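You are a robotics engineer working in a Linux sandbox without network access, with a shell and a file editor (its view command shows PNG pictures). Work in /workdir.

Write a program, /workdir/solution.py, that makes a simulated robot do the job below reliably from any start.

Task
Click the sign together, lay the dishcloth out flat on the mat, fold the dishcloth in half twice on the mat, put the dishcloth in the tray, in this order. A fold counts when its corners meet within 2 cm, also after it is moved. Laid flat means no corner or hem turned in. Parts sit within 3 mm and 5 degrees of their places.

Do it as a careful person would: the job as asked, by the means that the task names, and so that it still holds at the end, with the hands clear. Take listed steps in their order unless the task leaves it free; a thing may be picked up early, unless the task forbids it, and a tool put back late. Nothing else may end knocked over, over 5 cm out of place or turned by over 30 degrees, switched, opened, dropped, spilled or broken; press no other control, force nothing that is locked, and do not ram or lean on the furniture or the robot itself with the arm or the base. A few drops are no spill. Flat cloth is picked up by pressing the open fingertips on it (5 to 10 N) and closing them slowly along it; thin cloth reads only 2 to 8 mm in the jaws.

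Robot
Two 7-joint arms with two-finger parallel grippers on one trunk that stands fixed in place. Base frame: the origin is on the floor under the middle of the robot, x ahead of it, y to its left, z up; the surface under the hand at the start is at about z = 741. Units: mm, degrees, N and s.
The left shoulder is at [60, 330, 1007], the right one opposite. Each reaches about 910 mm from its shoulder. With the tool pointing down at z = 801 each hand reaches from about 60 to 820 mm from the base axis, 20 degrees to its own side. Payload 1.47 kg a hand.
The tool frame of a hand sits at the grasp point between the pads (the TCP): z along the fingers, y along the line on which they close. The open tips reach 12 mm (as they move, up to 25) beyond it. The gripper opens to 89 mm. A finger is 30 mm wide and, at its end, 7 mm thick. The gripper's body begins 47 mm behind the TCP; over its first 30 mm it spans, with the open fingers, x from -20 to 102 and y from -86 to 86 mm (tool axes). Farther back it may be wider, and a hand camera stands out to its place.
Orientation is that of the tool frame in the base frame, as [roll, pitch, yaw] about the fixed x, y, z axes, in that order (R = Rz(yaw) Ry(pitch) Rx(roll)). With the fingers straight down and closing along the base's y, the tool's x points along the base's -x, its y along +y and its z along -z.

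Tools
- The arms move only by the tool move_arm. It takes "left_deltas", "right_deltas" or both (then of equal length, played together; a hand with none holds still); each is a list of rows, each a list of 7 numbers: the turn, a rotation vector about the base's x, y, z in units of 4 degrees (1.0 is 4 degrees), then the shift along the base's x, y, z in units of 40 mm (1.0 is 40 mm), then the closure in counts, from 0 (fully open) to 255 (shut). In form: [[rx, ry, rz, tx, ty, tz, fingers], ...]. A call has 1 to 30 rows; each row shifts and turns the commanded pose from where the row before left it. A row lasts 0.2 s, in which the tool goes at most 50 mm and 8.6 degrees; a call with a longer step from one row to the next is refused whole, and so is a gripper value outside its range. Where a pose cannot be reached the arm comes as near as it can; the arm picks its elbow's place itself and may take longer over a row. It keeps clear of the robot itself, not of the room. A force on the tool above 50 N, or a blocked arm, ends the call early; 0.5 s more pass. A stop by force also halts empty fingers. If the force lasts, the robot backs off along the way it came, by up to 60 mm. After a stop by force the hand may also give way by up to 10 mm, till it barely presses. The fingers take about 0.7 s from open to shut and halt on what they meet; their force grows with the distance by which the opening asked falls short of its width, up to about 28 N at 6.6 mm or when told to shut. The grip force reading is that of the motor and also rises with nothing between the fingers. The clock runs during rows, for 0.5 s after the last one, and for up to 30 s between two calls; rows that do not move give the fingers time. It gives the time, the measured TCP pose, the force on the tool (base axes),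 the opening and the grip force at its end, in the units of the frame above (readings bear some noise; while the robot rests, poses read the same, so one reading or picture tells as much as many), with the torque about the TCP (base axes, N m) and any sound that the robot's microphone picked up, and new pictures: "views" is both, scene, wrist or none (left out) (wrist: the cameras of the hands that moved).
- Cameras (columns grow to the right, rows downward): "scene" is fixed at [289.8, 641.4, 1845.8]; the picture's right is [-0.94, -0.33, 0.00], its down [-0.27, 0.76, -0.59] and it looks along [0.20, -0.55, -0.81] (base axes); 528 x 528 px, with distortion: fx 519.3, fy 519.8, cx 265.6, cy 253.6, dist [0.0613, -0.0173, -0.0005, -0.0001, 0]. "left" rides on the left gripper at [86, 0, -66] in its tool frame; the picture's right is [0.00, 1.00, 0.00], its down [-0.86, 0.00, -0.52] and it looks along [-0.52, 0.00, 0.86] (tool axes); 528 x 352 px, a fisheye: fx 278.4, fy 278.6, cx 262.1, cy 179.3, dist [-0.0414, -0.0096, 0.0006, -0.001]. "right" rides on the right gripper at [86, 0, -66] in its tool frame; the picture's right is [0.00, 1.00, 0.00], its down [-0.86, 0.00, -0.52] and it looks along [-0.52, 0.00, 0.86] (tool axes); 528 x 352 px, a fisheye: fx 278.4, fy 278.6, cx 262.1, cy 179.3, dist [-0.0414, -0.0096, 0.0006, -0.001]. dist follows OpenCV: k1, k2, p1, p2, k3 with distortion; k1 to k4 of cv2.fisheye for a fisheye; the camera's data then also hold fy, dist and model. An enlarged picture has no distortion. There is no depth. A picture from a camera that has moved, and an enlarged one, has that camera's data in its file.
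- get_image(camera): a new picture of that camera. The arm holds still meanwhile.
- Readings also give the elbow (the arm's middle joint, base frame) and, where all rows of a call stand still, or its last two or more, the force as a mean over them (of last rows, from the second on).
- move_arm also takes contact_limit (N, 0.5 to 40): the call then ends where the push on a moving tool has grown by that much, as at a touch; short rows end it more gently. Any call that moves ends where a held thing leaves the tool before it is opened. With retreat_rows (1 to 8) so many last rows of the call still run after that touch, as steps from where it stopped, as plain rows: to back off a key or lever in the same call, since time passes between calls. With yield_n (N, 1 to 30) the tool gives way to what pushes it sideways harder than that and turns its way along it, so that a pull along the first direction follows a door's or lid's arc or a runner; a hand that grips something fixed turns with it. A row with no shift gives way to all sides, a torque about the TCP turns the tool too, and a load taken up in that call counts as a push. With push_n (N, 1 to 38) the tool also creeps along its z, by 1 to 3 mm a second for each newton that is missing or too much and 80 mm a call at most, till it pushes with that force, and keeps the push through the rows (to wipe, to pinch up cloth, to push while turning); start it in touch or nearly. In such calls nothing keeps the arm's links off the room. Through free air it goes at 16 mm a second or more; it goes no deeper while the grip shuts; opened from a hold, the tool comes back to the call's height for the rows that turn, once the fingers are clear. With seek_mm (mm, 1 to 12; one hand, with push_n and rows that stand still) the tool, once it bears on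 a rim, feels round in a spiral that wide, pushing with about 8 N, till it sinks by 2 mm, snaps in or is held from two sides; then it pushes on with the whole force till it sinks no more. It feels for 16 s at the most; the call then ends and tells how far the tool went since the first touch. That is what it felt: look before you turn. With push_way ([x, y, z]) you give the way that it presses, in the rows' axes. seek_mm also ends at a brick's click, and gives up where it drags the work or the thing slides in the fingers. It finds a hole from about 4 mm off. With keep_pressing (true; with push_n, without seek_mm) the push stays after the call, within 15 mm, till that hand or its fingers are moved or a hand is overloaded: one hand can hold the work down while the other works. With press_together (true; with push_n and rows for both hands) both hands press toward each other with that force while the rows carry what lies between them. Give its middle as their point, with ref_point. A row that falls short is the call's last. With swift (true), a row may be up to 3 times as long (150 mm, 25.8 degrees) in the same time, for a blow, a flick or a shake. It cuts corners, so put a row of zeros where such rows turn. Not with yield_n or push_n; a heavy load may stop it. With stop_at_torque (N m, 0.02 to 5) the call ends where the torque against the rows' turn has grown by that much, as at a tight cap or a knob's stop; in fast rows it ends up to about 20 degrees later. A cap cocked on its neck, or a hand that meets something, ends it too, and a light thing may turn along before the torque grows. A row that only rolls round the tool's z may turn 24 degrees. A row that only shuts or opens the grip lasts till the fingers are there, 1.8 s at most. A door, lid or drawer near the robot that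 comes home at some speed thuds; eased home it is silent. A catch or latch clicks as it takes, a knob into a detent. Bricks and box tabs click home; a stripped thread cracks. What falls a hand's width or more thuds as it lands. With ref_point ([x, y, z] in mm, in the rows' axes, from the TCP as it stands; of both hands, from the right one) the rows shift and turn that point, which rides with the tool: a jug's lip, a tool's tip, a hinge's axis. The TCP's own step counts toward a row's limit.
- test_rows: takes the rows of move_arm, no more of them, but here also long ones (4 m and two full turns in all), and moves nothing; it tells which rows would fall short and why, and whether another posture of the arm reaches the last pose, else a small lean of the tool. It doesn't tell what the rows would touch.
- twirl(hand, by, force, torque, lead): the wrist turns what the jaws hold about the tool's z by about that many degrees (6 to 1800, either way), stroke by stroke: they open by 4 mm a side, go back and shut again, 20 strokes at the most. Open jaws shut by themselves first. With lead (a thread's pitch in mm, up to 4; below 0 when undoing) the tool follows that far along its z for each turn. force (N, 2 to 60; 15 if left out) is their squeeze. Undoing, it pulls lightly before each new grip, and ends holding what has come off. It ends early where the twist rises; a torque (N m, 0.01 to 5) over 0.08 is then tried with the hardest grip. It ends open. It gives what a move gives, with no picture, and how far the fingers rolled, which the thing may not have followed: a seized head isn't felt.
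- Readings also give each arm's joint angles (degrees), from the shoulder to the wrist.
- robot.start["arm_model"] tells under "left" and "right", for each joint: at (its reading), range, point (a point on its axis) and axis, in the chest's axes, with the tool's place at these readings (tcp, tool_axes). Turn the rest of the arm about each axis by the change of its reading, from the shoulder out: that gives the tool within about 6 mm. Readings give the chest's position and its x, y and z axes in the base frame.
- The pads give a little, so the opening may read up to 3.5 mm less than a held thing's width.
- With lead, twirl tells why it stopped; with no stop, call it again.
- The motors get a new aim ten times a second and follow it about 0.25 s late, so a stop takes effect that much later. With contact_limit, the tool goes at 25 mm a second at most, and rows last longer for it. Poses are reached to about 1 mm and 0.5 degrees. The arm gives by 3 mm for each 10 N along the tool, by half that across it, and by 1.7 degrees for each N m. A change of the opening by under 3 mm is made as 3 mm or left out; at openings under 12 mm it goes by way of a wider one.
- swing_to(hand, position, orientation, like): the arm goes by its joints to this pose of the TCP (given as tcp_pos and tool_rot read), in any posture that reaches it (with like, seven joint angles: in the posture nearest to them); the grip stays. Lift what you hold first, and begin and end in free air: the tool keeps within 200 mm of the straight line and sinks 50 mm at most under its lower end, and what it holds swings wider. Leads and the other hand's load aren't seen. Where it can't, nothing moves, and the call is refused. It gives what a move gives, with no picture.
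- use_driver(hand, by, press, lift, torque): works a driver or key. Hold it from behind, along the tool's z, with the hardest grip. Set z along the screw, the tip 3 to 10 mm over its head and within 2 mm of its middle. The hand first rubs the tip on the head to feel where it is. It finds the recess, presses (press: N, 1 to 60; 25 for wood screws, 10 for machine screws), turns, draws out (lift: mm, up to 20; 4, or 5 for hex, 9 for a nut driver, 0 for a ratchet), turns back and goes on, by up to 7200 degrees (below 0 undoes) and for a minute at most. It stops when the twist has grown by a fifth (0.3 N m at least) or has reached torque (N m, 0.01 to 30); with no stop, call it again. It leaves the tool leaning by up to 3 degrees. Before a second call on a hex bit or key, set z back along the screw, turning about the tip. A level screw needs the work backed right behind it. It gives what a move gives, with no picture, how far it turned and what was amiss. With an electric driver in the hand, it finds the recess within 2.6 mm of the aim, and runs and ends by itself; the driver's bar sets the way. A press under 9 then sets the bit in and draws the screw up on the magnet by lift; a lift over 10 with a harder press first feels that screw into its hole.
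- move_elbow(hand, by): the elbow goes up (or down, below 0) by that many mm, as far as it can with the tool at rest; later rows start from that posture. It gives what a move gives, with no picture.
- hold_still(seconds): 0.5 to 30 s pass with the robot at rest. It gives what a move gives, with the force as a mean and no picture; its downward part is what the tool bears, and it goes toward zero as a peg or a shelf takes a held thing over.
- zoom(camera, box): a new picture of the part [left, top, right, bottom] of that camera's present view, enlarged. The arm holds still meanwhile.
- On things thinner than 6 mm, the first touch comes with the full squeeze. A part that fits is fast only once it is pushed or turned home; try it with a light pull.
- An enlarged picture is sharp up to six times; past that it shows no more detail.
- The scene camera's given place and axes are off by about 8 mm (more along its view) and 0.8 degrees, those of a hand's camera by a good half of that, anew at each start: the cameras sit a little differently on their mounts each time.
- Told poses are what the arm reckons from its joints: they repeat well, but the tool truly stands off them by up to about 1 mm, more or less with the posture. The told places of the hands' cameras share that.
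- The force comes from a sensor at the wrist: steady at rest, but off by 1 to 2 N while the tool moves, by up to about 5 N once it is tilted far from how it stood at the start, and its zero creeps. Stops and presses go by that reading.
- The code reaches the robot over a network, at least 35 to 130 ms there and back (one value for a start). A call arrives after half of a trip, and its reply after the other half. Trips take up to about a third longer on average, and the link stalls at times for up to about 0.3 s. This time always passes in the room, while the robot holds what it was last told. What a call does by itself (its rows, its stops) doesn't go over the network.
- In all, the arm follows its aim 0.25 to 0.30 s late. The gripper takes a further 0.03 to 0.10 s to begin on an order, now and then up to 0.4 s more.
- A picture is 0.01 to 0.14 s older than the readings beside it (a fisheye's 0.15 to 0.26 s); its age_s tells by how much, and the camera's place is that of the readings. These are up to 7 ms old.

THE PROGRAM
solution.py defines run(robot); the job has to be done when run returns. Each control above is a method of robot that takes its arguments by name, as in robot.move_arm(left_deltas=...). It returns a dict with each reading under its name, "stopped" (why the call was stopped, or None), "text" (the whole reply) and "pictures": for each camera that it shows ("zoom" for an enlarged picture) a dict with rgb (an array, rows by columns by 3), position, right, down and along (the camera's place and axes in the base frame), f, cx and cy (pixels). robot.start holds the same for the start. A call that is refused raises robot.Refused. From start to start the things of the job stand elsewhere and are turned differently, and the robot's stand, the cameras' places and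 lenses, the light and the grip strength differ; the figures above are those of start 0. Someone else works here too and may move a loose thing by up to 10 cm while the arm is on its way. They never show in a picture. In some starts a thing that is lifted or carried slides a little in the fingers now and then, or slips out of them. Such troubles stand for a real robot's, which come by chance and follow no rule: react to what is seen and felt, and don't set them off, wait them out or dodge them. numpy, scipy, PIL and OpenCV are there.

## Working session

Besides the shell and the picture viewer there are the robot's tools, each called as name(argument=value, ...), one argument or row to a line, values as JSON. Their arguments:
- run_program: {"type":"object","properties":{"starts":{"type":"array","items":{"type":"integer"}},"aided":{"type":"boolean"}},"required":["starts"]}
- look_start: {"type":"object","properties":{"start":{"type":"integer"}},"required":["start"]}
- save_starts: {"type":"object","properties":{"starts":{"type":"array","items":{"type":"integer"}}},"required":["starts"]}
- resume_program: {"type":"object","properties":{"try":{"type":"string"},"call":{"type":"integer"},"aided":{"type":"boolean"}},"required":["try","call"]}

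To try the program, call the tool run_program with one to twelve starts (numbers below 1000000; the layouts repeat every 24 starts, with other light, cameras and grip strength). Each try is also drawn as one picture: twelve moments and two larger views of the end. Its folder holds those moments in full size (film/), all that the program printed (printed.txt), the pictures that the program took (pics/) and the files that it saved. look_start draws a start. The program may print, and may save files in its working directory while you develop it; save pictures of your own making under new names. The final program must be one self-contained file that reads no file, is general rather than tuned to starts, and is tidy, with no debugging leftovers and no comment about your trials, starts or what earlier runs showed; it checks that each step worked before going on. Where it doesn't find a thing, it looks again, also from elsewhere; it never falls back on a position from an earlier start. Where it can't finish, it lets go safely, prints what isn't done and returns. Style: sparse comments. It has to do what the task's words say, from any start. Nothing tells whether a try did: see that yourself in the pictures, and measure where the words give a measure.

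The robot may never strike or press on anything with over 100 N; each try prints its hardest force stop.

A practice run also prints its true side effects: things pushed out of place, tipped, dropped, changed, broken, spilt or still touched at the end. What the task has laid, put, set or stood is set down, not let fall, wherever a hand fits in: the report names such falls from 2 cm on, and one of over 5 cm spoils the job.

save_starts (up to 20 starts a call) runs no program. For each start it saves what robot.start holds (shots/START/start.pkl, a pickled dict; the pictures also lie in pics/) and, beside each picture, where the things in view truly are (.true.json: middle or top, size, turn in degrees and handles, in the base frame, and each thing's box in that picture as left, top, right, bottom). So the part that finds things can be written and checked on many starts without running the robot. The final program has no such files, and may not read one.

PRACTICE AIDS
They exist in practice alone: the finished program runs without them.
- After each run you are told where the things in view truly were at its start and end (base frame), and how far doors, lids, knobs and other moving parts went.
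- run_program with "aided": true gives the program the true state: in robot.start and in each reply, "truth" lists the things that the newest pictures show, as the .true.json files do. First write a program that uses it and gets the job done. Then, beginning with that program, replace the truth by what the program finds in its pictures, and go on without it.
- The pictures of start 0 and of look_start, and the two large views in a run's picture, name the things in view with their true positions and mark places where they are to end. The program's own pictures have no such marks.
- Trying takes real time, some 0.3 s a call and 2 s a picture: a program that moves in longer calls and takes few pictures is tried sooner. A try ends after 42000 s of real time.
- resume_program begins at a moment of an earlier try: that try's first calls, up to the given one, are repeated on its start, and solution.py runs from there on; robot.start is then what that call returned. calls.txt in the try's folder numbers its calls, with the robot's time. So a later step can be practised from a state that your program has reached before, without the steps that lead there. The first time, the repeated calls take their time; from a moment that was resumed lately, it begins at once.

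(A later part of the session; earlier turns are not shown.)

```bash
cd /workdir && cat src/e_chart.py src/f_plan.py
```

```text
# ---------------------------------------------------------------- finding things

# Ranges of log R/G, log B/G and log G, each less the table's own.
SHADES = {
    "table": ((-0.09, 0.06), (-0.10, 0.20), (-1.2, 0.5)),
    "mat": ((0.04, 0.135), (-0.32, -0.19), (-0.3, 0.55)),
    "tray": ((-0.12, 0.055), (-0.45, -0.17), (0.2, 2)),
    "paper": ((0.11, 0.25), (-0.30, -0.12), (0.05, 2)),
    "black": ((0.08, 0.26), (-0.25, -0.09), (-1.5, -0.1)),
    "steel": ((0.09, 0.24), (-0.225, -0.08), (0.0, 2)),
    "red": ((0.62, 3), (-0.45, 0.05), (-1.5, 0.3)),
    "yellow": ((0.1, 0.55), (-3, -0.58), (-1, 2)),
    "brown": ((0.27, 0.62), (-0.95, -0.37), (-0.9, 0.6)),
    "cloth": ((0.145, 3), (-0.37, -0.19), (-1.3, 2)),
}
CELL = 2.0
KIT = ((Foot, 1), (Card, 1), (Clip, 1), (Frame, 1), (Post, 2))
OUTLOOKS = {"left": ((430, 400), (640, 420), (640, 140)), "right": ((640, -60), (640, -350), (440, -130))}


def shades(view):
    """The picture's colours less those of the table, which is the bluest large thing in it."""
    r, g, b = np.log(cv2.GaussianBlur(view.rgb, (0, 0), 0.9) + 4).transpose(2, 0, 1)
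    colours = np.stack([r - g, b - g, g], -1)
    lit = colours[g > np.percentile(g, 90) - 1.3]
    blueness = lit[:, 1] - lit[:, 0]
    mode = np.percentile(blueness, 96)
    for _ in range(3):
        mode = np.median(blueness[np.abs(blueness - mode) < 0.08])
    return colours - np.median(lit[np.abs(blueness - mode) < 0.08], 0)


def grown(mask, mm):
    """The mask grown by so many millimetres, or shrunk if below zero."""
    if mm < 0:
        return ~grown(~mask, -mm)
    return cv2.distanceTransform(np.uint8(~mask), cv2.DIST_L2, 5) <= mm / CELL


def largest(mask):
    _, labels, stats, _ = cv2.connectedComponentsWithStats(np.uint8(mask))
    return labels == 1 + stats[1:, 4].argmax() if len(stats) > 1 else mask


def footprint(pieces, half):
    mask = np.zeros((2 * half + 1, 2 * half + 1), np.uint8)
    for piece in pieces:
        cv2.fillConvexPoly(mask, cv2.convexHull(np.int32((piece[:, 1::-1] / CELL + half) * 16)), 1, shift=4)
    return mask > 0


def share(layer, mask):
    """The mean of a layer under a mask, for each place of the mask."""
    return cv2.filter2D(layer, -1, np.float32(mask) / mask.sum(), borderType=cv2.BORDER_CONSTANT)


class Chart:
    """The table seen from above, put together from wide pictures."""

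    def __init__(self, views, low=(130, -720), high=(1030, 800)):
        self.views = views
        self.grid = np.stack(np.meshgrid(*(np.arange(a, a + (b - a) // (4 * CELL) * 4 * CELL - 1, CELL) for a, b in zip(low[:2], high[:2])), indexing="ij"), -1)
        self.colours = [shades(view) for view in views]
        self.free = [~own_hand(view, 5 if view.mount.any() else 16) & (colours[..., 2] > -1.7)
                     for view, colours in zip(views, self.colours)]

    def cover(self, pieces, margin=5):
        """Leaves out whatever these pieces account for."""
        self.free = [free & ~stencil(view, pieces, margin) for view, free in zip(self.views, self.free)]

    def layer(self, shade, z):
        """For each cell at this height, how far the pictures show this shade there; steep views count most."""
        coarse = cv2.resize(self.grid, None, fx=0.25, fy=0.25)
        points = np.dstack([coarse, np.full(coarse.shape[:2], z)])
        low, high = np.transpose(SHADES[shade])
        shown, seen = 0, 0.02
        for view, colours, free in zip(self.views, self.colours, self.free):
            pixels, weight = (cv2.resize(np.float32(values), self.grid.shape[1::-1])
                              for values in (view.project(points), unit(view.origin - points)[..., 2] ** 6))
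            match = ((colours > low) & (colours < high)).all(-1) & free
            both = cv2.remap(np.float32(np.dstack([match, free])), pixels, None, cv2.INTER_LINEAR)
            shown, seen = shown + both[..., 0] * weight, seen + both[..., 1] * weight
        return shown / seen

    def best(self, score, yaws):
        """The best value, place and yaw of a map that is made for each yaw."""
        found = []
        for yaw in yaws:
            values = score(turn(Z, yaw))
            cell = np.unravel_index(values.argmax(), values.shape)
            found.append((values[cell], at(self.grid[cell], TABLE), yaw))
        return max(found, key=lambda way: way[0])

    def slab(self, evidence, size, yaws):
        piece = block((-size[0] / 2, size[0] / 2), (-size[1] / 2, size[1] / 2), (0,))

        def score(R):
            return share(evidence, footprint([piece @ R.T], int(norm(piece[0]) / CELL) + 2))

        return self.best(score, self.best(score, yaws)[2] + np.arange(-2, 2.1, 0.5))

    def find(self, kind, allowed):
        found = [(self.spot(kind, R, allowed), handicap) for R, handicap in kind.lies]
        return max(found, key=lambda way: way[0][0] - way[1])[0]

    def spot(self, kind, R, allowed):
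        """Score and pose of the likeliest part of this kind that lies in orientation R, at any yaw."""
        model = kind(Z * 0, R)
        pieces = placed(model.solid, -model.centre, R)
        floor, top = np.vstack(pieces)[:, 2].min(), np.vstack(pieces)[:, 2].max()
        cuts = [(self.layer(kind.shade, round(TABLE + kind.raised + (top - floor) * level)),
                 [piece * kind.core for piece in pieces if piece[:, 2].min() <= floor + (top - floor) * level <= piece[:, 2].max()])
                for level in kind.levels]
        clutter = 0.5 * self.layer("cloth", 741) + self.layer("brown", 750) if kind is Post else 0

        def score(spin):
            masks = [footprint(placed(cut, 0, spin), 44) for _, cut in cuts]
            around = grown(masks[0], 20) & ~grown(masks[0], 10)
            inside = np.mean([share(layer, mask) for (layer, _), mask in zip(cuts, masks)], 0)
            return (inside - share(0.7 * cuts[0][0] + clutter, around)) * allowed

        value, p, yaw = self.best(score, range(0, 360 if kind is Frame else 180, 10))
        return value, (p + Z * (kind.raised - floor) - turn(Z, yaw) @ model.centre, turn(Z, yaw) @ R)


def look_over(rig, shift=0):
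    """Wide pictures of the whole table, each with the camera that took it."""
    views = {}
    for hand in rig.hands:
        hand.other.park()
        hand.grip(89)
        for place in OUTLOOKS[hand.side]:
            place = at(place, TABLE) + shift * Y - abs(shift) * X
            R = tool(0 if place[0] > 560 else hand.outward(place), 31)
            hand.go(hand.eye.pose(place, R, 390), R)
            views[hand.eye.wide()] = hand.eye
    return views


def find_furniture(rig, chart):
    """Places the table's edges, the mat, the leaflet and the carton."""
    table, paper = chart.layer("table", 741), chart.layer("paper", 741)
    rig.low, rig.high = np.percentile(chart.grid[grown(grown(table > 0.5, -8), 8)], (0.05, 99.95), axis=0)
    sure, p, yaw = chart.slab(chart.layer("mat", 741) - table, (330, 460), range(-16, 17, 4))
    rig.mat = at(p, MAT), yaw

    def foot_line(R):
        bands = ([block((0, 24), (-210, 210), (0,))], [block((-20, 0), (-210, 210), (0,))],
                 [block((0, 24), (212 * s, 240 * s), (0,)) for s in (1, -1)])
        return sum(share(layer, footprint(placed(band, 0, R), 130)) for layer, band in zip((paper, table, table / 2), bands))

    upright, p, yaw = chart.best(foot_line, range(-40, 41, 2))
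    if sure < 0.5 or upright < 1.5:
        raise Failed("the mat and the leaflet are not in sight")
    R = turn(Z, yaw)
    rig.fixtures = {"leaflet": [Box(p + R @ (96 + 46 * s, 0, 133), R @ turn(Y, -19 * s), (12, 424, 284)) for s in (1, -1)]}
    brown = largest(grown(grown(chart.layer("brown", 810) > 0.5, -25), 25))
    if brown.any():
        middle, size, yaw = cv2.minAreaRect(np.float32(chart.grid[brown]))
        rig.fixtures["carton"] = [Box(at(middle, TABLE + 58), turn(Z, yaw), (*np.maximum(np.add(size, 30), 200), 116))]


def find_tray(rig, chart):
    evidence = chart.layer("tray", 803) - chart.layer("table", 803) - chart.layer("mat", 803)
    sure, p, yaw = chart.slab(evidence, (406, 274), range(-90, 90, 4))
    if sure < 0.35:
        raise Failed("the tray is not in sight")
    rig.fixtures["tray"] = [Box(p + Z * 32, turn(Z, yaw), (412, 280, 64))]


def mask_known(rig, chart, sought=None):
    """Covers all that is known in the pictures and returns the cells in which a part could be."""
    lettering = Box(rig.mat[0] - heading(rig.mat[1]) * 141, turn(Z, rig.mat[1]), (16, 120, 1))
    for view, free in zip(chart.views, chart.free):
        ground = view.onto(np.indices(view.size).T, TABLE)[..., :2]
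        free &= ((ground > rig.low + 10) & (ground < rig.high - 10)).all(-1)
    for box in itertools.chain([lettering], *(boxes for name, boxes in rig.fixtures.items()
                                              if name != "block" or type(sought) is not Card)):
        chart.cover([box.lattice()], 4)
    for part in rig.parts:
        if not part.stands_on(sought):
            chart.cover(part.pieces(), 2)
    allowed = ((chart.grid > rig.low + 25) & (chart.grid < rig.high - 25)).all(-1)
    return allowed & (rig.fixtures["leaflet"][0].distance(np.dstack([chart.grid, np.full(allowed.shape, TABLE)])) > 4)


def find_parts(rig, views):
    """Adds the parts that are not accounted for, leaving out places where a closer look has shown nothing."""
    chart = Chart(views, rig.low, rig.high)
    free = mask_known(rig, chart) * np.clip(1.25 - norm(chart.grid - rig.mat[0][:2]) / 1500, 0, 1)
    for kind, count in KIT:
        allowed = free.copy()
        for part in rig.doubted:
            allowed *= (norm(chart.grid - part.centre[:2]) > 30) | (type(part) is not kind)
        for _ in range(count - len(rig.all(kind))):
            sure, pose = chart.find(kind, allowed)
            if sure > 0.33:
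                rig.parts.append(kind(*pose))
                chart.cover(rig.parts[-1].pieces(), 6)


def settle_on(rig, part, views, reach):
    """Fits a part that rests on the table; returns the share of its outline that the pictures confirm."""
    lean, rise = 3 if part.name == "card" else 0, 0.3 if views[0].mount.any() else 5
    return measure(rig, part, views, (reach, reach, rise), (lean, 0, reach),
                   [r for r in (12, 8, 5, 3, 2, 1, 0.6) if r <= 1.5 * reach], turn(Z, bearing(part.R[:, 0])))


def recognise(rig, part, eye):
    """Searches for the part around its last place and measures it."""
    kind, before = type(part), part.pose
    chart = Chart([eye.wide()], part.centre - 170, part.centre + 170)
    nearness = np.clip(1.1 - norm(chart.grid - part.centre[:2]) / 400, 0, 1)
    sure, (p, R) = chart.find(kind, mask_known(rig, chart, part) * nearness)
    if sure < 0.25:
        return False
    sighting = kind(p, R @ turn(Z, 180) if kind is Foot and R[:, 0] @ part.R[:, 0] < 0 else R)
    view, fits = eye.zoom(sighting.centre, 170), []
    for guess in sighting.guesses():
        part.place(*guess)
        fits.append((settle_on(rig, part, [view], 6), part.pose))
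    support, pose = max(fits, key=lambda way: way[0])
    part.confirmed = support > (0.8 if kind is Post and sighting.upright else 0.63)
    part.place(*(pose if part.confirmed else before))
    if part.confirmed and kind is Card:
        rig.fixtures["block"] = [Box(at(part.p, TABLE + 10), turn(Z, bearing(part.R[:, 0])), (76, 28, 20))]
    return part.confirmed


def inspect(rig, part):
    """Looks at a part from close by, from several places if need be; tells whether it is there."""
    hands = sorted((hand for hand in rig.hands if not hand.held), key=lambda hand: norm(part.p - hand.chain.shoulder))
    tried = []
    for hand in hands:
        spots = hand.eye.vantages(part.centre, hand.outward(part.p) + np.arange(-70, 71, 35), (20, 35, 50), (250,), alone=True)

        def drawback(spot):
            ray = unit(part.centre - spot[0] - spot[1] @ hand.eye.place)
            return (spot[3] + 8 * (1 + ray[2]) + 12 * abs(abs(ray @ part.R[:, 1]) - part.facing)
                    + sum(max(0, 40 - norm(turn_between(R, spot[1]))) for R in tried) / 4)

        for _ in range(min(len(spots), 3 - len(tried))):
            spot = min(spots, key=drawback)
            tried.append(spot[1])
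            hand.other.park()
            hand.grip(89)
            hand.go(*spot[:3])
            if recognise(rig, part, hand.eye):
                return True
    return False


def take_stock(rig, views, kinds):
    """Finds parts in the wide pictures and keeps those of these kinds only if a closer look bears them out."""
    for _ in range(4):
        find_parts(rig, views)
        wrong = [part for kind in kinds for part in rig.all(kind) if not (part.host or part.confirmed or inspect(rig, part))]
        rig.doubted += wrong
        rig.parts = [part for part in rig.parts if part not in wrong]
        if not wrong:
            return


def survey(rig):
    """Charts the table and calibrates both cameras on the sign's foot."""
    views = {}
    for shift in (0, 60, -60):
        views.update(look_over(rig, shift))
        try:
            chart = Chart(list(views))
            find_furniture(rig, chart)
            find_tray(rig, chart)
            take_stock(rig, list(views), [Foot])
            for foot, hand in itertools.product(rig.all(Foot), rig.hands):
                if not hand.eye.calibrated:
                    calibrate(hand, foot)
        except Failed as why:
            print(f"Looking again: {why}.")
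        if all(hand.eye.calibrated for hand in rig.hands):
            break
        rig.parts, rig.doubted = [], []
    else:
        raise Failed("the things on the table were not found")
    chart = Chart([view.mounted(eye.mount) for view, eye in views.items()])
    find_furniture(rig, chart)
    find_tray(rig, chart)
    rig.parts = rig.all(Foot)
    take_stock(rig, chart.views, [kind for kind, _ in KIT])


# ---------------------------------------------------------------- choosing grips

HOVER = 50.0


def compose(pose, local):
    return pose[0] + pose[1] @ local[0], pose[1] @ local[1]


def opening_for(width):
    return float(np.clip(width + 15, 28, 89))


def effort(hand, grips, poses, part=None):
    """How hard each grip is in each pose, infinite if impossible: as the part is taken, or as the given part is held."""
    cost, free = np.full((len(grips), len(poses)), np.inf), []
    for (i, grip), (j, pose) in itertools.product(enumerate(grips), enumerate(poses)):
        p, R = compose(pose, grip.hold if part else grip.take)
        if norm(p - 240 * R[:, 2] - hand.chain.shoulder) > 760 or R[2, 2] > -0.1:
            continue
        balls = hand.shape(p + np.outer((0, 0.4, 1), Z * HOVER), np.tile(R, (3, 1, 1)), opening_for(grip.width))
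        above = balls[0, :, 2] - balls[0, :, 3] - TABLE
        gap = hand.rig.clearance(balls, [part], floor=False).min()
        if gap > 2 and above.min() > -1 and above[balls[0, :, 3] > 8].min() > 5:
            free.append((i, j, p, R, max(0, 6 - gap) / 2))
    if free:
        i, j, p, R, tight = map(np.array, zip(*free))
        q, strain = hand.chain.postures(p, R)
        strain = np.maximum(strain, hand.chain.solve(p + Z * HOVER, R, q, relax=0)[1])
        clear = hand.rig.clearance(hand.chain.links(q), [part]) > 10
        cost[i, j] = np.where((strain < 25) & clear, strain + tight, np.inf)
    return cost


def best_few(hand, grips, cost, count):
    order = np.argsort(cost)[:min(count, np.isfinite(cost).sum())]
    return hand, [grips[i] for i in order], np.array(cost)[order]


def cheapest(ways, poses, part):
    """For each pose, the (cost, hand, grip) that brings the part there best."""
    best = [(np.inf, None, None)] * len(poses)
    for hand, grips, cost in ways:
        total = effort(hand, grips, poses, part) + cost[:, None]
        for j in range(len(poses) if grips else 0):
            if total[:, j].min() < best[j][0]:
                best[j] = total[:, j].min(), hand, grips[total[:, j].argmin()]
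    return best


def plan(rig, part, seat, spot):
    """Hand, grip, pose and whether that is the seat; if not, it is a pose on the spot from which the seat is in reach."""
    seats = [(seat[0], seat[1] @ turn(Z, spin)) for spin in part.spins]
    grips = part.grips()
    costs = [(hand, effort(hand, grips, [part.pose])[:, 0] + [grip.drawback for grip in grips]) for hand in rig.hands]
    firm = [best_few(hand, grips, np.where([grip.firm for grip in grips], cost, np.inf), 20) for hand, cost in costs]
    plans = [(*way, pose, True) for way, pose in zip(cheapest(firm, seats, part), seats)]
    rests = part.rests(spot)
    if min(way[0] for way in plans) > 9 and rests:
        finals = [grip for grip in type(part)(*rests[0]).grips() if grip.firm and grip.drawback < 2]
        onward = [best_few(hand, finals, effort(hand, finals, seats, part).min(1) + [grip.drawback for grip in finals], 4)
                  for hand in rig.hands]
        first = cheapest([best_few(hand, grips, cost, 8) for hand, cost in costs], rests, part)
        for (cost, hand, grip), then, pose in zip(first, cheapest(onward, rests, part), rests):
            plans.append((0.6 * (cost + then[0]) + 5, hand, grip, pose, False))
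    best = min(plans, key=lambda way: way[0])
    if best[0] > 60:
        raise Failed(f"no hand can take the {part.name}")
    return best[1:]
```

```bash
cd /workdir && cat src/g_sign.py src/dbg.py; cat dev/e54.py
```

```text
# ---------------------------------------------------------------- handling the parts

SEATS = ((Post, Foot, (32, 0, 14)), (Post, Foot, (-32, 0, 14)), (Frame, Foot, (0, 0, 74)),
         (Card, Frame, (0, 0, 17)), (Clip, Card, (0, 0, 50)))


def locate(rig, kind):
    """A loose part of this kind; the table is searched again, and from under the cloth, if none is known."""
    for shift in (0, 60, -60, None):
        for part in sorted(rig.all(kind), key=lambda part: part.fumbled):
            if not part.host:
                if part.confirmed or inspect(rig, part):
                    return part
                rig.parts.remove(part)
        if shift is None:
            raise Hopeless(f"the {kind.__name__.lower()} was not found")
        if shift == 60 or not (shift or rig.dropped):
            uncover(rig)
        rig.doubted = []
        take_stock(rig, list(look_over(rig, shift)), [kind])


def pick(hand, part, grip):
    p, R = compose(part.pose, grip.take)
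    part.confirmed, part.fumbled = False, part.fumbled + 1
    hand.other.park()
    hand.grip(opening_for(grip.width))
    hand.go(p + Z * HOVER, R)
    if settle_on(hand.rig, part, [hand.eye.zoom(part.centre, 130)], 4) < (0.62 if part.fumbled == 1 else 0.42):
        raise Failed(f"the {part.name} has been moved")
    p, R = compose(part.pose, grip.take)
    hand.move(p + Z * 35, R, rest=1)
    hand.play(hand.line(p, step=5), contact_limit=5)
    if hand.p[2] < p[2] + 3:
        hand.grip(0)
    if not -4.5 < hand.width - grip.width < 2.5 or hand.width < 0.3:
        hand.grip(opening_for(grip.width))
        hand.move(hand.aim_p + Z * HOVER)
        raise Failed(f"the {part.name} was not gripped")
    R = hand.R @ grip.hold[1].T
    part.place(hand.p - R @ grip.hold[0], R, holder=hand)
    hand.held, hand.squeezed = part, float(hand.width)
    hand.move(hand.aim_p + Z * 18, step=4)
    hand.move(hand.aim_p + Z * (HOVER - 18), step=12)


def still_held(hand):
    if hand.width < hand.squeezed - min(2, hand.squeezed / 2):
        part, hand.held, hand.rig.dropped = hand.held, None, True
        hand.rig.parts.remove(part)
        raise Failed(f"the {part.name} slipped out of the fingers")


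def tool_for(hand, pose):
    """The pose of the tool that brings the held part to this pose."""
    p, R = hand.held.local
    return pose[0] - pose[1] @ R.T @ p, pose[1] @ R.T


def let_go(hand, pose, host=None):
    hand.grip(opening_for(hand.squeezed))
    part, hand.held = hand.held, None
    part.place(*pose, host=host)
    top = max(piece[:, 2].max() for piece in part.pieces())
    hand.move(at(hand.aim_p, max(hand.aim_p[2] + HOVER, top + 40)), step=12)


def set_down(hand, pose):
    p, R = tool_for(hand, pose)
    hand.go(p + Z * HOVER, R)
    still_held(hand)
    hand.move(p + Z * 14)
    hand.play(hand.line(p - Z * 3, step=3), contact_limit=2.5)
    let_go(hand, pose)


def watch(hand, point):
    """Brings the other camera to look at the point along this hand's closing line; returns the cameras that see it."""
    watcher = hand.other
    watcher.grip(89)
    spots = watcher.eye.vantages(point, watcher.outward(point) + np.arange(-60, 61, 20), (50, 65, 78), (270, 340), 8)
    arm = hand.body(hand.q[None], hand.width)[0]
    arm = arm[arm[:, 3] > 10]

    def drawback(spot):
        camera = spot[0] + spot[1] @ watcher.eye.place
        line = np.linspace(camera, point, 12)[:-1, None]
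        gap = (norm(line - arm[:, :3]) - arm[:, 3]).min()
        return (spot[3] + 12 * (1 - abs(unit(point - camera) @ hand.R[:, 1])) + max(0, 30 - gap) / 4
                + max(0, 45 - watcher.room(spot[2][None], 89)[0]) / 4)

    for spot in sorted(spots, key=drawback)[:3]:
        try:
            watcher.go(*spot[:3])
            return [hand.eye, watcher.eye]
        except Failed:
            continue
    return [hand.eye]


def sight_in(hand, eyes, foot, host):
    """Measures the held part and the sign with both cameras."""
    rig, part = hand.rig, hand.held
    views = [eye.zoom(part.centre, 140) for eye in eyes]
    if measure(rig, part, views, (4, 0.5, 4), (0.3, 4, 0.3), axes=hand.R) < 0.6:
        if measure(rig, part, views, (10, 0.5, 10), (0.5, 15, 0.5), (20, 16, 12, 8, 5, 3, 2, 1, 0.6), hand.R) < 0.42:
            raise Failed(f"the {part.name} is not seen in the fingers")
    views = [eye.zoom((foot.centre + host.centre) / 2, 170 + host.p[2] - TABLE) for eye in eyes]
    if settle_on(rig, foot, views, 6) < 0.35:
        raise Failed("the foot has been moved")
    if host is not foot:
        views = [eye.zoom(host.centre, 140) for eye in eyes]
        measure(rig, host, views, (0.7, 0.7, 0.7), (0.7, 0.3, 0.5), (3, 2, 1, 0.6), host.R)


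def click_in(hand, foot, host, seat):
    """Fits the held part into its seat, which is given in the host's frame."""
    part = hand.held
    p, R = tool_for(hand, compose(host.pose, seat))
    hand.other.park()
    hand.go(p + Z * HOVER, R)
    still_held(hand)
    eyes = watch(hand, (part.centre + compose(host.pose, seat)[0]) / 2)
    sight_in(hand, eyes, foot, host)
    pose = compose(host.pose, seat)
    p, R = tool_for(hand, pose)
    for along, across in ((0, 0), (0, 1), (0, -1), (1.3, 0), (-1.3, 0), (0, 2), (0, -2)):
        hand.home_in(p + host.R @ (along, across, 0) + Z * (part.travel + 5), R)
        zero = hand.force
        hand.play(hand.line(hand.aim_p - Z * (part.travel + 6), step=2), contact_limit=3)
        dbg(part.name, along, across, 'left', hand.p - p, hand.force)
        if hand.p[2] > p[2] + part.resists:
            bear_down(hand, zero, 6, p[2])
            dbg('  pushed', hand.p - p, hand.force)
        if hand.p[2] < p[2] + part.resists:
            break
    else:
        raise Failed(f"the {part.name} does not go in")
    home = bear_down(hand, zero, part.takes, p[2] - 5)
    let_go(hand, pose, host)
    if not home:
        press_home(hand.rig, part)


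def bear_down(hand, zero, limit, lowest):
    """Pushes straight down till a click is heard or the limit is reached, then eases off; tells whether it got so far.

    Under load the arm gives outward and pitches, which would jam the part; each step takes that back.
    """
    p, R, aim_R, home = hand.p, hand.R, hand.aim_R, False
    way = -Z - 0.27 * heading(hand.outward(p))
    for _ in range(20):
        sideways = at(0.3 * (hand.force - zero) + (p - hand.p) * (0.3 if hand.held else 1), 0)
        step = (hand.aim_p + min(3.5, limit / 3) * way + sideways, R @ hand.R.T @ hand.aim_R, None)
        stopped = hand.play([step, (None, None, None)])
        dbg2('     ', (hand.p - p).round(1), (hand.force - zero).round(1), stopped or '', 'snap' if 'snap' in hand.rig.reading['text'] else '')
        home = "snap" in hand.rig.reading["text"] or (hand.force - zero)[2] > limit
        if home or stopped or hand.p[2] < lowest:
            break
    hand.play(hand.line(hand.p, aim_R, rows=4))
    return home


def press_home(rig, part):
    """Presses on the part from above with the shut fingertips, or with their lower edge where the tool has to lean."""
    top, lift, ways = part.p + part.R[:, 2] * part.crown, Z * (part.height - part.crown + 30), []
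    tilts = np.repeat((0, 15, 30), 4)
    tools = np.array([tool(bearing(part.R[:, 0]) + spin, tilt) for spin, tilt in zip(itertools.cycle((0, 90, 180, 270)), tilts)])
    places = top - tools[:, :, 2] * tip(0) + tools[:, :, 0] * 14 * (tilts > 0)[:, None]
    for hand in rig.hands:
        q, strain = hand.chain.postures(places, tools)
        strain = np.maximum(strain, hand.chain.solve(places + lift, tools, q, relax=0)[1])
        cost = strain + tilts / 5 + 100 * (hand.room(q, 0, [other for other in rig.parts if other.host], alone=True) < 5)
        cost += 50 * (part.crown < part.height) * (np.abs(tools[:, :, 0] @ part.R[:, 0]) > 0.5) * (tilts > 0)
        ways.append((cost.min(), hand, places[cost.argmin()], tools[cost.argmin()]))
    _, hand, p, R = min(ways, key=lambda way: way[0])
    hand.other.park()
    hand.grip(0)
    hand.go(p + lift, R)
    hand.home_in(p + Z * 14, R)
    zero = hand.force
    hand.play(hand.line(hand.aim_p - Z * 17, step=3), contact_limit=3)
    dbg('press left', hand.p - p, hand.side, round(np.degrees(np.arccos(-R[2, 2]))))
    home = bear_down(hand, zero, 38, p[2] - 6)
    hand.move(p + lift)
    return home


def proudness(rig, part):
    """How far a fitted part stands above its seat; None if it is not seen there."""
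    foot, seat = rig.all(Foot)[0], part.local
    hands = sorted(rig.hands, key=lambda hand: norm(part.p - hand.chain.shoulder))
    for hand in hands:
        spots = hand.eye.vantages(part.centre, hand.outward(part.p) + np.arange(-40, 41, 20), (50, 65), (260,), alone=True)
        for spot in sorted(spots, key=lambda spot: spot[3] + 6 * abs(spot[1][:, 0] @ foot.R[:, 0]) - 4 * spot[1][2, 2])[:1]:
            hand.other.park()
            hand.grip(89)
            hand.go(*spot[:3])
            views = [hand.eye.zoom((part.centre + foot.centre) / 2, 150 + part.p[2] - TABLE)]
            rig.parts.remove(part)
            settle_on(rig, foot, views, 4)
            rig.parts.append(part)
            support = measure(rig, part, views, (0.7, 0.5, 5), (0.5, 1.5, 0.5), axes=part.R)
            proud, part.local = part.local[0][2] - seat[0][2], seat
            dbg('check', part.name, round(support, 2), round(proud, 1))
            if support > 0.5:
                return proud
    return None


def back_off(rig):
    """Takes both hands up and away from whatever they are close to."""
    for hand in rig.hands:
        hand.aim_p, hand.aim_R = hand.p, hand.R
        if hand.held is None and hand.opening < 20:
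            hand.grip(45)
        if hand.room(hand.q[None], hand.width, alone=True)[0] < 25:
            hand.play(hand.line(hand.p + Z * 60, step=12))


def free_spot(rig):
    spots = np.array([rig.mat[0] + (dx, dy, 0) for dx in (0, -70, 60) for dy in (-40, -130, 40)])
    return spots[np.minimum(rig.clearance(np.c_[spots, np.zeros(len(spots))][:, None], floor=False), 130).argmax()]


def make_sure(rig, part):
    """Looks at a fitted part and presses it home if it stands proud."""
    for _ in range(3):
        proud = proudness(rig, part)
        if proud is None:
            rig.parts.remove(part)
            rig.dropped = True
            raise Failed(f"the {part.name} is not in its place")
        if proud < 2:
            return
        press_home(rig, part)
    raise Hopeless(f"the {part.name} does not go home")


def mount(rig, kind, host, place):
    """Gets one part into its place on the host, picking up from wherever a failed attempt has left off."""
    foot, seat, troubles = rig.all(Foot)[0], (np.array(place, float), np.eye(3)), 0
    for _ in range(10):
        hand = next((hand for hand in rig.hands if hand.held), None)
        fitted = [part for part in rig.all(kind) if part.host and norm(part.local[0] - place) < 10]
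        try:
            if fitted:
                return make_sure(rig, fitted[0])
            if hand:
                still_held(hand)
                if not inspect(rig, foot):
                    raise Failed("the foot was not found")
                if troubles % 2 == 0 and hand.held.rests(foot.p):
                    put_aside(hand)
                    continue
            else:
                part = locate(rig, kind)
                hand, grip, pose, final = plan(rig, part, compose(host.pose, seat), free_spot(rig))
                dbg('PLAN', part.name, hand.side, final)
                pick(hand, part, grip)
                if not final:
                    set_down(hand, pose)
                    continue
                seat = seat[0], host.R.T @ pose[1]
            click_in(hand, foot, host, seat)
        except Failed as why:
            print(f"Trying again: {why}.")
            troubles += 1
            back_off(rig)
    raise Hopeless(f"the {kind.__name__.lower()} could not be fitted")


def put_aside(hand):
    """Sets the held part down on the mat in the way that suits the arm best."""
    part = hand.held
    rests = part.rests(free_spot(hand.rig))
    rests += [(p, R @ turn(Z, spin)) for p, R in rests for spin in part.spins if type(part) is Post]
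    hold = (-part.local[1].T @ part.local[0], part.local[1].T)
    hand.held = None
    cost = effort(hand, [Grip(hold, hold, hand.squeezed, True, 0)], rests, part)[0]
    hand.held = part
    if not np.isfinite(cost.min()):
        raise Failed(f"the {part.name} cannot be set down")
    hand.other.park()
    set_down(hand, rests[cost.argmin()])


def build_sign(rig):
    for kind, host, place in SEATS:
        mount(rig, kind, next(part for part in rig.all(host) if host is Foot or part.host), place)

# ======== development only
import pickle, time
np.set_printoptions(precision=2, suppress=True, linewidth=200)
LOG = []; CAP=1300; VERBOSE=False
_call = Rig.call
def _logged(self, control, **a):
    if len(LOG)>CAP: raise Hopeless("call cap")
    r = _call(self, control, **a); LOG.append(r); return r
Rig.call = _logged
def show(h, tag=''):
    r = h.rig.reading; s = h.side
    extra = ' / '.join(l for l in r['text'].split('\n') if l and not l.startswith(('left_', 'right_', 'chest', 'time', 'left joints', 'right joints')))
    print(tag, '#%d' % len(LOG), 't', r['time'], s[0], r[s + '_tcp_pos'], r[s + '_tool_rot'], 'F', r[s + '_ft_force'], 'T', r[s + '_wrist_torque'], 'w', r[s + '_gripper_width'], 'q', np.round(r[s + '_joint angles']).astype(int).tolist(), extra)
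def truth(rig, name, say=True):
    for r in LOG[::-1] + [rig.robot.start]:
        t = [t for t in r.get('truth') or [] if t['name'] == name]
        if t:
            if say: print('  T', name, [(k.get('centre', k.get('top')), k.get('yaw'), k.get('tilt'), k.get('foot_top_z')) for k in t])
            return t
def dzoom(h, P, size):
    p, R = h.p, h.R
    Q = np.array([[0, 1, 0], [-.8567, 0, -.5158], [-.5158, 0, .8567]]) @ (R.T @ (P - p) - [86, 0, -66])
    r = np.hypot(Q[0], Q[1]) + 1e-9; th = np.arctan2(r, Q[2]); d = th * (1 - .0414 * th ** 2)
    u = 278 * d * Q[:2] / r + [264, 176]; hw = min(174, size / 2 / norm(Q) * 278); u = np.clip(u, hw, [528 - hw, 352 - hw])
    return h.rig.call('zoom', camera=h.side, box=[int(u[0] - hw), int(u[1] - hw), int(u[0] + hw), int(u[1] + hw)])['pictures']['zoom']
def dlook(P, yaw, elev, dist):
    R = tool(yaw, 90 - elev + 31)
    return np.array(P) - R @ [-.5158, 0, .8567] * dist - R @ [86, 0, -66], R
def nextcfg():
    import fcntl; lock=open('/workdir/dev/lock','w'); fcntl.flock(lock,fcntl.LOCK_EX)
    L = open('/workdir/dev/cfgs.txt').read().strip().split('\n'); open('/workdir/dev/cfgs.txt', 'w').write('\n'.join(L[1:]) + '\n'); print('CFG', L[0]); return eval('dict(%s)' % L[0])
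def true_part(t):
    cls={'sign foot':Foot,'sign post':Post,'card frame':Frame,'offer card':Card,'header clip':Clip}[t['name']]
    R=turn(Z,t['yaw'])
    if cls is Post and t['tilt']>45: R=R@turn(Y,90)
    if cls is Card: R=R@turn(X,-t['tilt'])
    q=cls(np.zeros(3),R); q.place(np.array(t['centre'],float)-R[:,2]*q.height/2,R)
    if cls in (Foot,Frame) and q.p[2]<745: q.place(at(q.p,TABLE),R)
    return q
def true_scene(rig,T):
    M=np.array(T['mat'][0]['top']); F=at(M+[225,100,0],740)
    rig.parts=[Foot(F,turn(Z,-90))]+[true_part(t) for n in ('sign post','card frame','offer card','header clip') for t in T[n]]
    c=T['offer card'][0]; rig.fixtures['block']=[Box(at(np.array(c['centre'])-heading(c['yaw']+90)*1.5,TABLE+10),turn(Z,c['yaw']),(76,28,20))]
    t=T['show tray'][0]; rig.fixtures['tray']=[Box(at(t['top'],771),turn(Z,t['yaw']),(275,407,63))]
    t=T['leaflet'][0] if 'leaflet' in T else dict(centre=F+[185,30,0],yaw=-90)
    c=np.array(t['centre'],float); R=turn(Z,t['yaw'])
    rig.fixtures['leaflet']=[Box(at(c,873)+R@[0,s*46,0],R@turn(X,s*19),(420,10,282)) for s in (1,-1)]
    return M
_measure=measure; SHOTS=[]; KEEP=False; MUTE=None
def measure(rig,part,views,*a,**k):
    p0,R0=part.centre,part.R; before=part.pose; s=_measure(rig,part,views,*a,**k)
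    if KEEP: pickle.dump(dict(name=part.name,before=before,after=part.pose,held=bool(part.holder),a=a,k=k,screens=[(b.centre,b.R,b.half*2) for b in screens(rig,part)],views=[({**v.picture,'rgb':cv2.imencode('.png',v.picture['rgb'])[1]},v.p,v.R,v.width,v.mount) for v in views]),open('m%03d.pkl'%len(SHOTS),'wb'))
    if MUTE is not None: MUTE.append(s)
    else: (dbg if s<.62 or norm(part.centre-p0)>3.5 else dbg2)('  meas m%d'%len(SHOTS),part.name,'sup %.2f'%s,part.centre.round(1),'d',(part.centre-p0).round(1),turn_between(R0,part.R).round(1))
    for v in views:
        im=(255*(v.rgb/255)**.7).astype(np.uint8); pts=np.vstack([outline(v,placed(m.look()[0],*m.pose),screens(rig,m),2)[0] for m in rig.parts if m.stands_on(part)])
        for u in v.project(pts): cv2.circle(im,tuple((u*8).round().astype(int).tolist()),11,(0,255,0),-1,shift=3)
        cv2.putText(im,'%d %s %.2f'%(len(LOG),part.name,s),(5,30),0,1,(255,0,255),2); cv2.imwrite('m%03d.jpg'%len(SHOTS),im[...,::-1]); SHOTS.append(0)
    return s
def all_truth(rig):
    T={}
    for r in [rig.robot.start]+LOG:
        for t in r.get('truth') or []: T.setdefault(t['name'],{})[tuple(np.round(np.array(t.get('centre',t.get('top')))/30)) if 'post' in t['name'] else 0]=t
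    return {k:list(v.values()) for k,v in T.items()}

def dbg2(*a): print('#%d'%len(LOG),*a,file=open('log.txt','a'))
def dbg(*a): dbg2(*a); QUIET or print('#%d'%len(LOG),*a)
QUIET=False
_rec=recognise
def recognise(rig,part,eye):
    global MUTE
    MUTE=[]; ok=_rec(rig,part,eye); (dbg2 if ok else dbg)(' rec m%d'%len(SHOTS),part.name,ok,np.round(MUTE,2),part.centre.round()); MUTE=None
    return ok
def corners_true(rig,fresh=False):
    if fresh: rig.call('get_image',camera='scene')
    t=truth(rig,'dishcloth',False)
    return np.array(t[0]['own_corners'])[ORDER or [0,1,2,3]] if t else np.zeros((4,3))
def spread(C): return max(norm(a-c) for a in C for c in C)
def fmt(a): return str(np.round(a).astype(int).tolist()).replace(' ','')
ORDER=[]
def report(rig,cloth,tag):
    C=corners_true(rig,True); M=rig.mat[0]; head='%s m%.2f a%.2f yaw %.0f'%(tag,cloth.match,cloth.area/cloth.size.prod(),cloth.yaw)
    if not C.any(): return dbg(head)
    dbg2(tag,fmt(C-M))
    if tag in ('open','cover'):
        C0=np.array(truth(rig,'dishcloth',False)[0]['own_corners']); ORDER[:]=[int(((C0-C0.mean(0))@d).argmax()) for d in ((1,1,0),(1,-1,0),(-1,-1,0),(-1,1,0))]
        err=max(min(norm(c[:2]-k[:2]) for k in cloth.corners) for c in C)
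        return dbg(head,'at',fmt((cloth.p-M)[:2]),'warp %.0f err %.0f'%(cloth.warp,err))
    if tag=='strip': return dbg(head,'top-bottom',fmt((C[0]-C[1])@cloth.R[:,:2]),fmt((C[3]-C[2])@cloth.R[:,:2]))
    out=cloth.R[:,0]*np.sign((C.mean(0)-cloth.p)@cloth.R[:,0]); side=cloth.R[:,1]*np.sign((C.mean(0)-cloth.p)@cloth.R[:,1])
    dbg(head,fmt((C[[0,2,3]]-C[1])@np.array([-side,out]).T),'SPREAD %.0f'%spread(C))
def hung(rig,tag,u):
    C=corners_true(rig,True); w=[float(h.width) for h in rig.hands if h.opening==0]
    if not C.any(): return dbg(tag,w)
    if spread(C)>200: return dbg2(tag,fmt((C[0]-C[1])@np.array([u,-Z]).T),fmt((C[3]-C[2])@np.array([u,-Z]).T),w)
    u=u*np.sign((truth(rig,'dishcloth',False)[0]['centre']-C.mean(0))@u); dbg(tag,fmt((C[[0,2,3]]-C[1])@np.array([u,-Z]).T),'S%.0f'%spread(C),w)
def recall(robot):
    p=[t for t in robot.start['truth'] if t['name']=='dishcloth'][0]['centre']
    for n in range(24):
        for f in __import__('glob').glob('/workdir/shots/%d/pics/*.true.json'%n):
            j=__import__('json').load(open(f)); j=j if isinstance(j,list) else next(v for v in j.values() if isinstance(v,list))
            if any(t['name']=='dishcloth' and norm(np.subtract(t['centre'],p))<2.5 for t in j):
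                rig=restore(robot,sorted(__import__('glob').glob('/workdir/states/%d.pkl'%(72+n)))[0]); fake_sign(rig); rig.layout=72+n; return rig
def keep(rig,name='state.pkl'):
    pickle.dump(dict(mat=rig.mat,low=rig.low,high=rig.high,fixtures={k:[(b.centre,b.R,b.half*2) for b in v] for k,v in rig.fixtures.items()},parts=[(q.name,q.pose) for q in rig.parts],mounts=[h.eye.mount for h in rig.hands]),open(name,'wb'))
def restore(robot,path):
    st=pickle.load(open(path,'rb')); rig=Rig(robot); rig.mat,rig.low,rig.high=st['mat'],st['low'],st['high']
    rig.fixtures={k:[Box(*b) for b in v] for k,v in st['fixtures'].items()}
    rig.parts=[{'foot':Foot,'post':Post,'frame':Frame,'card':Card,'clip':Clip}[n](*pose) for n,pose in st['parts']]
    for h,m in zip(rig.hands,st['mounts']): h.eye.mount,h.eye.calibrated=m,True
    return rig
def fake_sign(rig):
    f=rig.all(Foot)[0]; rig.fixtures['sign']=[Box(f.p+Z*85,f.R,(96,22,170))]
CFG=dict(td=30,d=44,d1=18,push=11,share=.58,droll=2.2,sweep=10,end=-1,sense=-1,bi=0,slant=0,dp=0,least=0,pics=1,pp=6,fx=60,off=0,hy=0,sk=0,psi=8,in1=22,fd=35,fo=0,fz=1.5,fw=145,taut1=0,trace=0,pull=0,pz=5,taut=0,tx=14,psi2=0,so=0,sy=0,apart=10,ln=12,lf=12,inn=3,inf=8,o2=50,least2=0)
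def peek(rig,tag,zoom=None):
    C=corners_true(rig,True); dbg(tag,fmt(C-rig.mat[0]),'spread %.0f'%spread(C) if spread(C)<100 else '')
    return C
def shot(rig,tag):
    if not CFG['pics']: return
    peek(rig,tag); pic=LOG[-1]['pictures']['scene']; v=View(pic,Z,np.eye(3),0); u=v.project(at(rig.mat[0],800)); u=np.clip(u,110,418)
    rig.call('zoom',camera='scene',box=[int(k) for k in (*(u-110),*(u+110))])
def trace(rig,tag,way,second):
    if second or not CFG['trace']: return
    C=corners_true(rig,True); a,b=rig.left.p,rig.right.p; u=unit(at(a-b,0)); d=(C-(a+b)/2)@u
    dbg2(tag,'hem %.1f'%d.mean(),fmt(d)); CFG.setdefault('hems',[]).append(round(d.mean(),1))
def run(robot):
    global QUIET,CAP; QUIET=True; c=CFG; c.update(nextcfg())
    steps=dict(flat=first_fold,strip=second_fold,quarter=into_tray)
    if c.get('stage'): rig=restore(robot,'/workdir/runs/%s/state.pkl'%c['run'])
    else:
        rig=Rig(robot); survey(rig)
        try:
            if c.get('nosign'): fake_sign(rig)
            else: build_sign(rig)
        except (Failed,Hopeless) as why:
            print('SIGN FAILED',why); CAP+=400
            for h in rig.hands: h.held=None; h.grip(60)
            back_off(rig)
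        keep(rig); print('sign at #%d'%len(LOG),[fmt(np.array(t['centre'])-rig.mat[0]-(225,100,-741)) for n in ('card frame','offer card','header clip') for t in (truth(rig,n,False) or [])])
    QUIET=False
    try:
        for k in list(steps)[list(steps).index(c.get('stage','flat')):]: persist(rig,steps[k])
    except (Failed,Hopeless) as why: print('FAILED',why)
    CAP+=50
    for h in rig.hands: h.park()
```

```bash
cd /workdir && for d in runs/120_start7[5789] runs/120_start80 runs/118_*; do echo "== $d $(grep CFG $d/printed.txt)"; grep -E "top-bottom|pinch| up |SPREAD" $d/log.txt | cut -c1-110; done
```

```text
== runs/120_start75 CFG dp=16,ln=22,inn=3,lf=18,inf=3,pics=2
#42 pinch [2.3, 2.3]
#44 up [-2,-2] [1,4] [2.3, 2.3]
#61 strip m0.93 a0.98 yaw 88 top-bottom [-4,0] [1,3]
#85 strip m0.86 a0.93 yaw 92 top-bottom [3,-3] [-7,12]
#93 pinch [5.6, 3.6]
#98 up [[6,-6],[9,1],[-1,-14]] S18 [5.6, 3.6]
#116 quarter m0.88 a0.95 yaw 90 [[3,-10],[4,4],[-7,-6]] SPREAD 15
#145 tray m0.81 a0.88 yaw 98 [[-1,-7],[7,-3],[2,-23]] SPREAD 25
== runs/120_start77 CFG dp=16,ln=22,inn=3,lf=18,inf=3,pics=2
#40 pinch [2.4, 2.4]
#42 up [-4,-2] [3,3] [2.4, 2.4]
#59 strip m0.95 a0.99 yaw 89 top-bottom [-5,-1] [2,3]
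#80 strip m0.88 a0.95 yaw 92 top-bottom [4,-5] [-8,13]
#93 pinch [6.1, 3.7]
#98 up [[4,-4],[10,1],[-4,-15]] S21 [3.7, 6.1]
#116 quarter m0.96 a1.02 yaw 92 [[-2,-6],[7,5],[-9,-10]] SPREAD 22
#148 tray m0.88 a0.94 yaw 102 [[-5,-2],[13,1],[7,-59]] SPREAD 64
== runs/120_start78 CFG dp=16,ln=22,inn=3,lf=18,inf=3,pics=2
#40 pinch [2.4, 2.8]
#42 up [-3,-2] [0,4] [2.4, 2.8]
#59 strip m0.96 a1.00 yaw 90 top-bottom [-5,-1] [-1,4]
#79 strip m0.89 a0.94 yaw 90 top-bottom [-4,-5] [-2,5]
#88 pinch [6.9, 6.4]
#93 up [[6,-3],[12,1],[-7,-13]] S24 [3.6, 6.4]
#111 quarter m0.96 a1.02 yaw 92 [[-14,-13],[3,3],[-11,-11]] SPREAD 23
#143 tray m0.94 a1.00 yaw 90 [[-15,-6],[9,0],[7,-3]] SPREAD 26
== runs/120_start79 CFG dp=16,ln=22,inn=3,lf=18,inf=3,pics=2
#42 pinch [2.4, 2.4]
#44 up [-2,-2] [5,3] [2.4, 2.4]
#61 strip m0.94 a0.99 yaw 90 top-bottom [-4,0] [6,2]
#84 strip m0.91 a0.95 yaw 90 top-bottom [6,-5] [2,3]
#97 pinch [7.5, 4.5]
#102 up [[2,-7],[10,0],[-2,-14]] S19 [4.5, 3.9]
#120 quarter m0.97 a1.03 yaw 90 [[-11,-20],[4,3],[-4,-8]] SPREAD 28
== runs/120_start80 CFG dp=16,ln=0,inn=6,lf=18,inf=3,pics=2
#64 pinch [2.4, 2.4]
#66 up [-4,-2] [3,2] [2.4, 2.4]
#82 strip m0.95 a1.00 yaw 90 top-bottom [-6,0] [2,4]
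#102 strip m0.90 a0.95 yaw 92 top-bottom [4,-5] [1,3]
#111 pinch [2.4, 3.6]
#116 up [[0,-4],[7,2],[-4,-7]] S14 [3.6, 2.4]
#133 quarter m0.98 a1.06 yaw 108 [[-11,-10],[-2,5],[-16,-11]] SPREAD 21
#162 tray m0.93 a0.97 yaw 90 [[-12,-6],[7,1],[4,-3]] SPREAD 22
== runs/118_start72 CFG how='side',dp=18
#40 pinch [2.4, 2.4]
#42 up [-4,-1] [1,3] [2.4, 2.4]
#59 strip m0.95 a0.99 yaw 90 top-bottom [-5,1] [2,3]
#80 strip m0.86 a0.93 yaw 90 top-bottom [4,-4] [1,3]
#92 pinch [4.1, 6.1]
#94 up [[2,-4],[6,2],[7,-10]] S14 [4.1, 6.1]
#122 quarter m0.96 a1.02 yaw 106 [[-7,-6],[1,4],[-3,-5]] SPREAD 14
== runs/118_start73 CFG how='side',dp=18,so=15,td=36
#38 pinch [2.5, 2.5]
#40 up [-5,-2] [-3,3] [2.5, 2.5]
#56 strip m0.95 a1.00 yaw 89 top-bottom [-6,0] [-2,3]
#75 strip m0.89 a0.94 yaw 90 top-bottom [0,-5] [0,3]
#82 pinch [3.7, 7.8]
#84 up [[10,0],[14,2],[5,-11]] S16 [3.7, 4.7]
#110 quarter m0.98 a1.03 yaw 108 [[0,-7],[10,4],[1,-3]] SPREAD 16
#142 tray m0.55 a0.80 yaw 86 [[6,-8],[-58,-300],[-73,-299]] SPREAD 308
== runs/118_start74 CFG how='drag',dp=18
#42 pinch [2.3, 2.3]
#44 up [-2,-2] [3,3] [2.3, 2.3]
#61 strip m0.94 a0.99 yaw 90 top-bottom [-4,-1] [1,4]
#84 strip m0.87 a0.93 yaw 92 top-bottom [-7,-4] [-2,5]
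#96 pinch [6.9, 3.2]
#98 up [[3,-6],[9,3],[2,-21]] S25 [3.2, 3.2]
== runs/118_start75 CFG how='drag',dp=22
#43 pinch [2.3, 2.3]
#45 up [-3,-2] [2,5] [2.3, 2.3]
#62 strip m0.94 a0.98 yaw 90 top-bottom [-4,0] [1,4]
#86 strip m0.87 a0.93 yaw 90 top-bottom [3,-4] [0,4]
#98 pinch [5.6, 5.9]
#100 up [[-4,-6],[31,-1],[17,-6]] S38 [5.3, 4.0]
#128 quarter m0.97 a1.05 yaw 107 [[-12,-16],[8,7],[2,-2]] SPREAD 31
#157 tray m0.84 a0.90 yaw 96 [[-8,-7],[-5,-34],[24,-41]] SPREAD 48
== runs/118_start77 CFG how='side',dp=22
#40 pinch [2.4, 2.4]
#42 up [-3,-2] [1,3] [2.4, 2.4]
#59 strip m0.96 a1.00 yaw 90 top-bottom [-5,0] [1,3]
#80 strip m0.87 a0.94 yaw 90 top-bottom [6,-4] [-1,6]
#89 pinch [4.8, 6.5]
#91 up [[-19,-23],[5,2],[2,-11]] S35 [4.8, 3.7]
#119 quarter m0.96 a1.09 yaw 84 [[-39,-46],[-1,3],[-3,-5]] SPREAD 62
#145 tray m0.69 a0.88 yaw 94 [[-21,8],[-15,-235],[-12,-317]] SPREAD 324
== runs/118_start78 CFG how='drag',dp=18
#40 pinch [2.8, 2.4]
#42 up [-3,-2] [0,4] [2.4, 2.4]
#59 strip m0.96 a0.99 yaw 90 top-bottom [-4,-1] [0,3]
#79 strip m0.88 a0.94 yaw 90 top-bottom [1,-4] [0,4]
#85 pinch [7.1, 4.3]
#87 up [[8,1],[13,3],[0,-14]] S21 [3.6, 4.3]
#113 quarter m0.97 a1.03 yaw 107 [[1,-3],[10,5],[-1,-7]] SPREAD 17
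#142 tray m0.94 a0.97 yaw 90 [[-5,-3],[-1,-63],[12,-127]] SPREAD 128
== runs/118_start79 CFG how='drag',dp=26
#42 pinch [2.4, 2.4]
#44 up [-4,-3] [6,4] [2.4, 2.4]
#61 strip m0.95 a0.99 yaw 90 top-bottom [-4,1] [7,4]
#84 strip m0.89 a0.95 yaw 92 top-bottom [8,-4] [1,3]
#93 pinch [3.3, 3.9]
#95 up [[-5,-18],[-20,-20],[-29,-32]] S46 [3.3, 3.9]
#123 quarter m0.97 a1.03 yaw 92 [[-29,-33],[-24,-13],[-28,-17]] SPREAD 44
#154 tray m0.92 a0.97 yaw 102 [[-18,-11],[-24,-4],[-26,-9]] SPREAD 28
== runs/118_start80 CFG how='drag',dp=22
#64 pinch [2.4, 2.4]
#66 up [-4,-2] [2,3] [2.4, 2.4]
#82 strip m0.96 a1.00 yaw 90 top-bottom [-6,1] [2,3]
#104 strip m0.88 a0.94 yaw 92 top-bottom [5,-4] [-4,10]
#113 pinch [6.4, 7.2]
#115 up [[9,-2],[8,2],[-4,-14]] S20 [6.4, 4.0]
#143 quarter m0.94 a0.99 yaw 90 [[6,-7],[6,4],[-7,-7]] SPREAD 17
#174 tray m0.90 a0.95 yaw 94 [[-8,0],[-2,-62],[8,-128]] SPREAD 129
== runs/118_start82 CFG how='side',dp=26,td=36
#39 pinch [2.4, 2.4]
#41 up [-3,-2] [4,4] [2.4, 2.4]
#57 strip m0.96 a0.99 yaw 90 top-bottom [-5,2] [3,6]
#77 strip m0.88 a0.94 yaw 90 top-bottom [7,-4] [0,4]
#89 pinch [3.9, 6.9]
#91 up [[7,-1],[31,-1],[16,-10]] S32 [3.9, 4.5]
#121 quarter m0.96 a1.05 yaw 104 [[5,-5],[31,5],[16,-3]] SPREAD 31
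#149 tray m0.83 a0.96 yaw 82 [[-2,8],[-61,-251],[-63,-253]] SPREAD 268
```

```bash
cd /workdir && cat pk.sh; ls runs | tail -40; ls runs/120_start75/pics | head -40; python3 -c "import mujoco" ; python3 -c "import numba"; which gcc cc g++ clang; df -h /workdir | tail -1
```

```text
#!/bin/bash
# pk.sh cols glob... : last matching picture(s) of each run
cd /workdir; rm -f tmp/a.png; python3 - "$@" <<'P'
import sys,glob,cv2,numpy as np
exec(open('tmp/lib.py').read().split('def save')[1].split('def closeups')[0].join(['def save','']))
cols,W,sl,pat=int(sys.argv[1]),int(sys.argv[2]),sys.argv[3],sys.argv[4]; ims=[]
for d in sys.argv[5:]:
    for f in eval('sorted(glob.glob(d+"/pics/"+pat))[%s]'%sl):
        im=np.uint8(255*(cv2.imread(f)[...,::-1]/255)**.8).copy(); cv2.putText(im,d.split('start')[-1]+' '+f.split('/')[-1][:-4],(5,22),0,.7,(255,0,255),2); ims.append(im)
save('a.png',ims,cols,W)
P
116_start78
116_start79
116_start80
116_start82
117_start73
117_start74
117_start77
117_start78
117_start80
117_start82
118_start72
118_start73
118_start74
118_start75
118_start77
118_start78
118_start79
118_start80
118_start82
119_start72
119_start73
119_start74
119_start75
119_start77
119_start78
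119_start79
119_start80
119_start82
120_start72
120_start73
120_start74
120_start75
120_start76
120_start77
120_start78
120_start79
120_start80
120_start81
120_start82
120_start83
000_left.json
000_left.png
000_right.json
000_right.png
000_scene.json
000_scene.png
006_left.json
006_left.png
014_right.json
014_right.png
015_scene.json
015_scene.png
033_left.json
033_left.png
041_right.json
041_right.png
042_scene.json
042_scene.png
056_scene.json
056_scene.png
069_left.json
069_left.png
076_right.json
076_right.png
077_scene.json
077_scene.png
097_left.json
097_left.png
104_right.json
104_right.png
105_scene.json
105_scene.png
117_zoom.json
117_zoom.png
118_zoom.json
118_zoom.png
120_scene.json
120_scene.png
133_left.json
133_left.png
/dev/vda        252G  3.3G   78G   5% /Traceback (most recent call last):
  File "<string>", line 1, in <module>
    import numba
ModuleNotFoundError: No module named 'numba'
which: no gcc in (/usr/local/sbin:/usr/local/bin:/usr/sbin:/usr/bin:/sbin:/bin)
which: no cc in (/usr/local/sbin:/usr/local/bin:/usr/sbin:/usr/bin:/sbin:/bin)
which: no g++ in (/usr/local/sbin:/usr/local/bin:/usr/sbin:/usr/bin:/sbin:/bin)
which: no clang in (/usr/local/sbin:/usr/local/bin:/usr/sbin:/usr/bin:/sbin:/bin)
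```

```bash
cd /workdir && python3 -c "import mujoco; print(mujoco.__version__)"; python3 -m pip list 2>/dev/null | head -50
```

```text
3.10.0
```

```bash
cd /workdir && ./pk.sh 4 1600 ":2" "*_zoom.png" runs/120_start75 runs/120_start77 runs/120_start78 runs/120_start80
```

```text
(no output)
```

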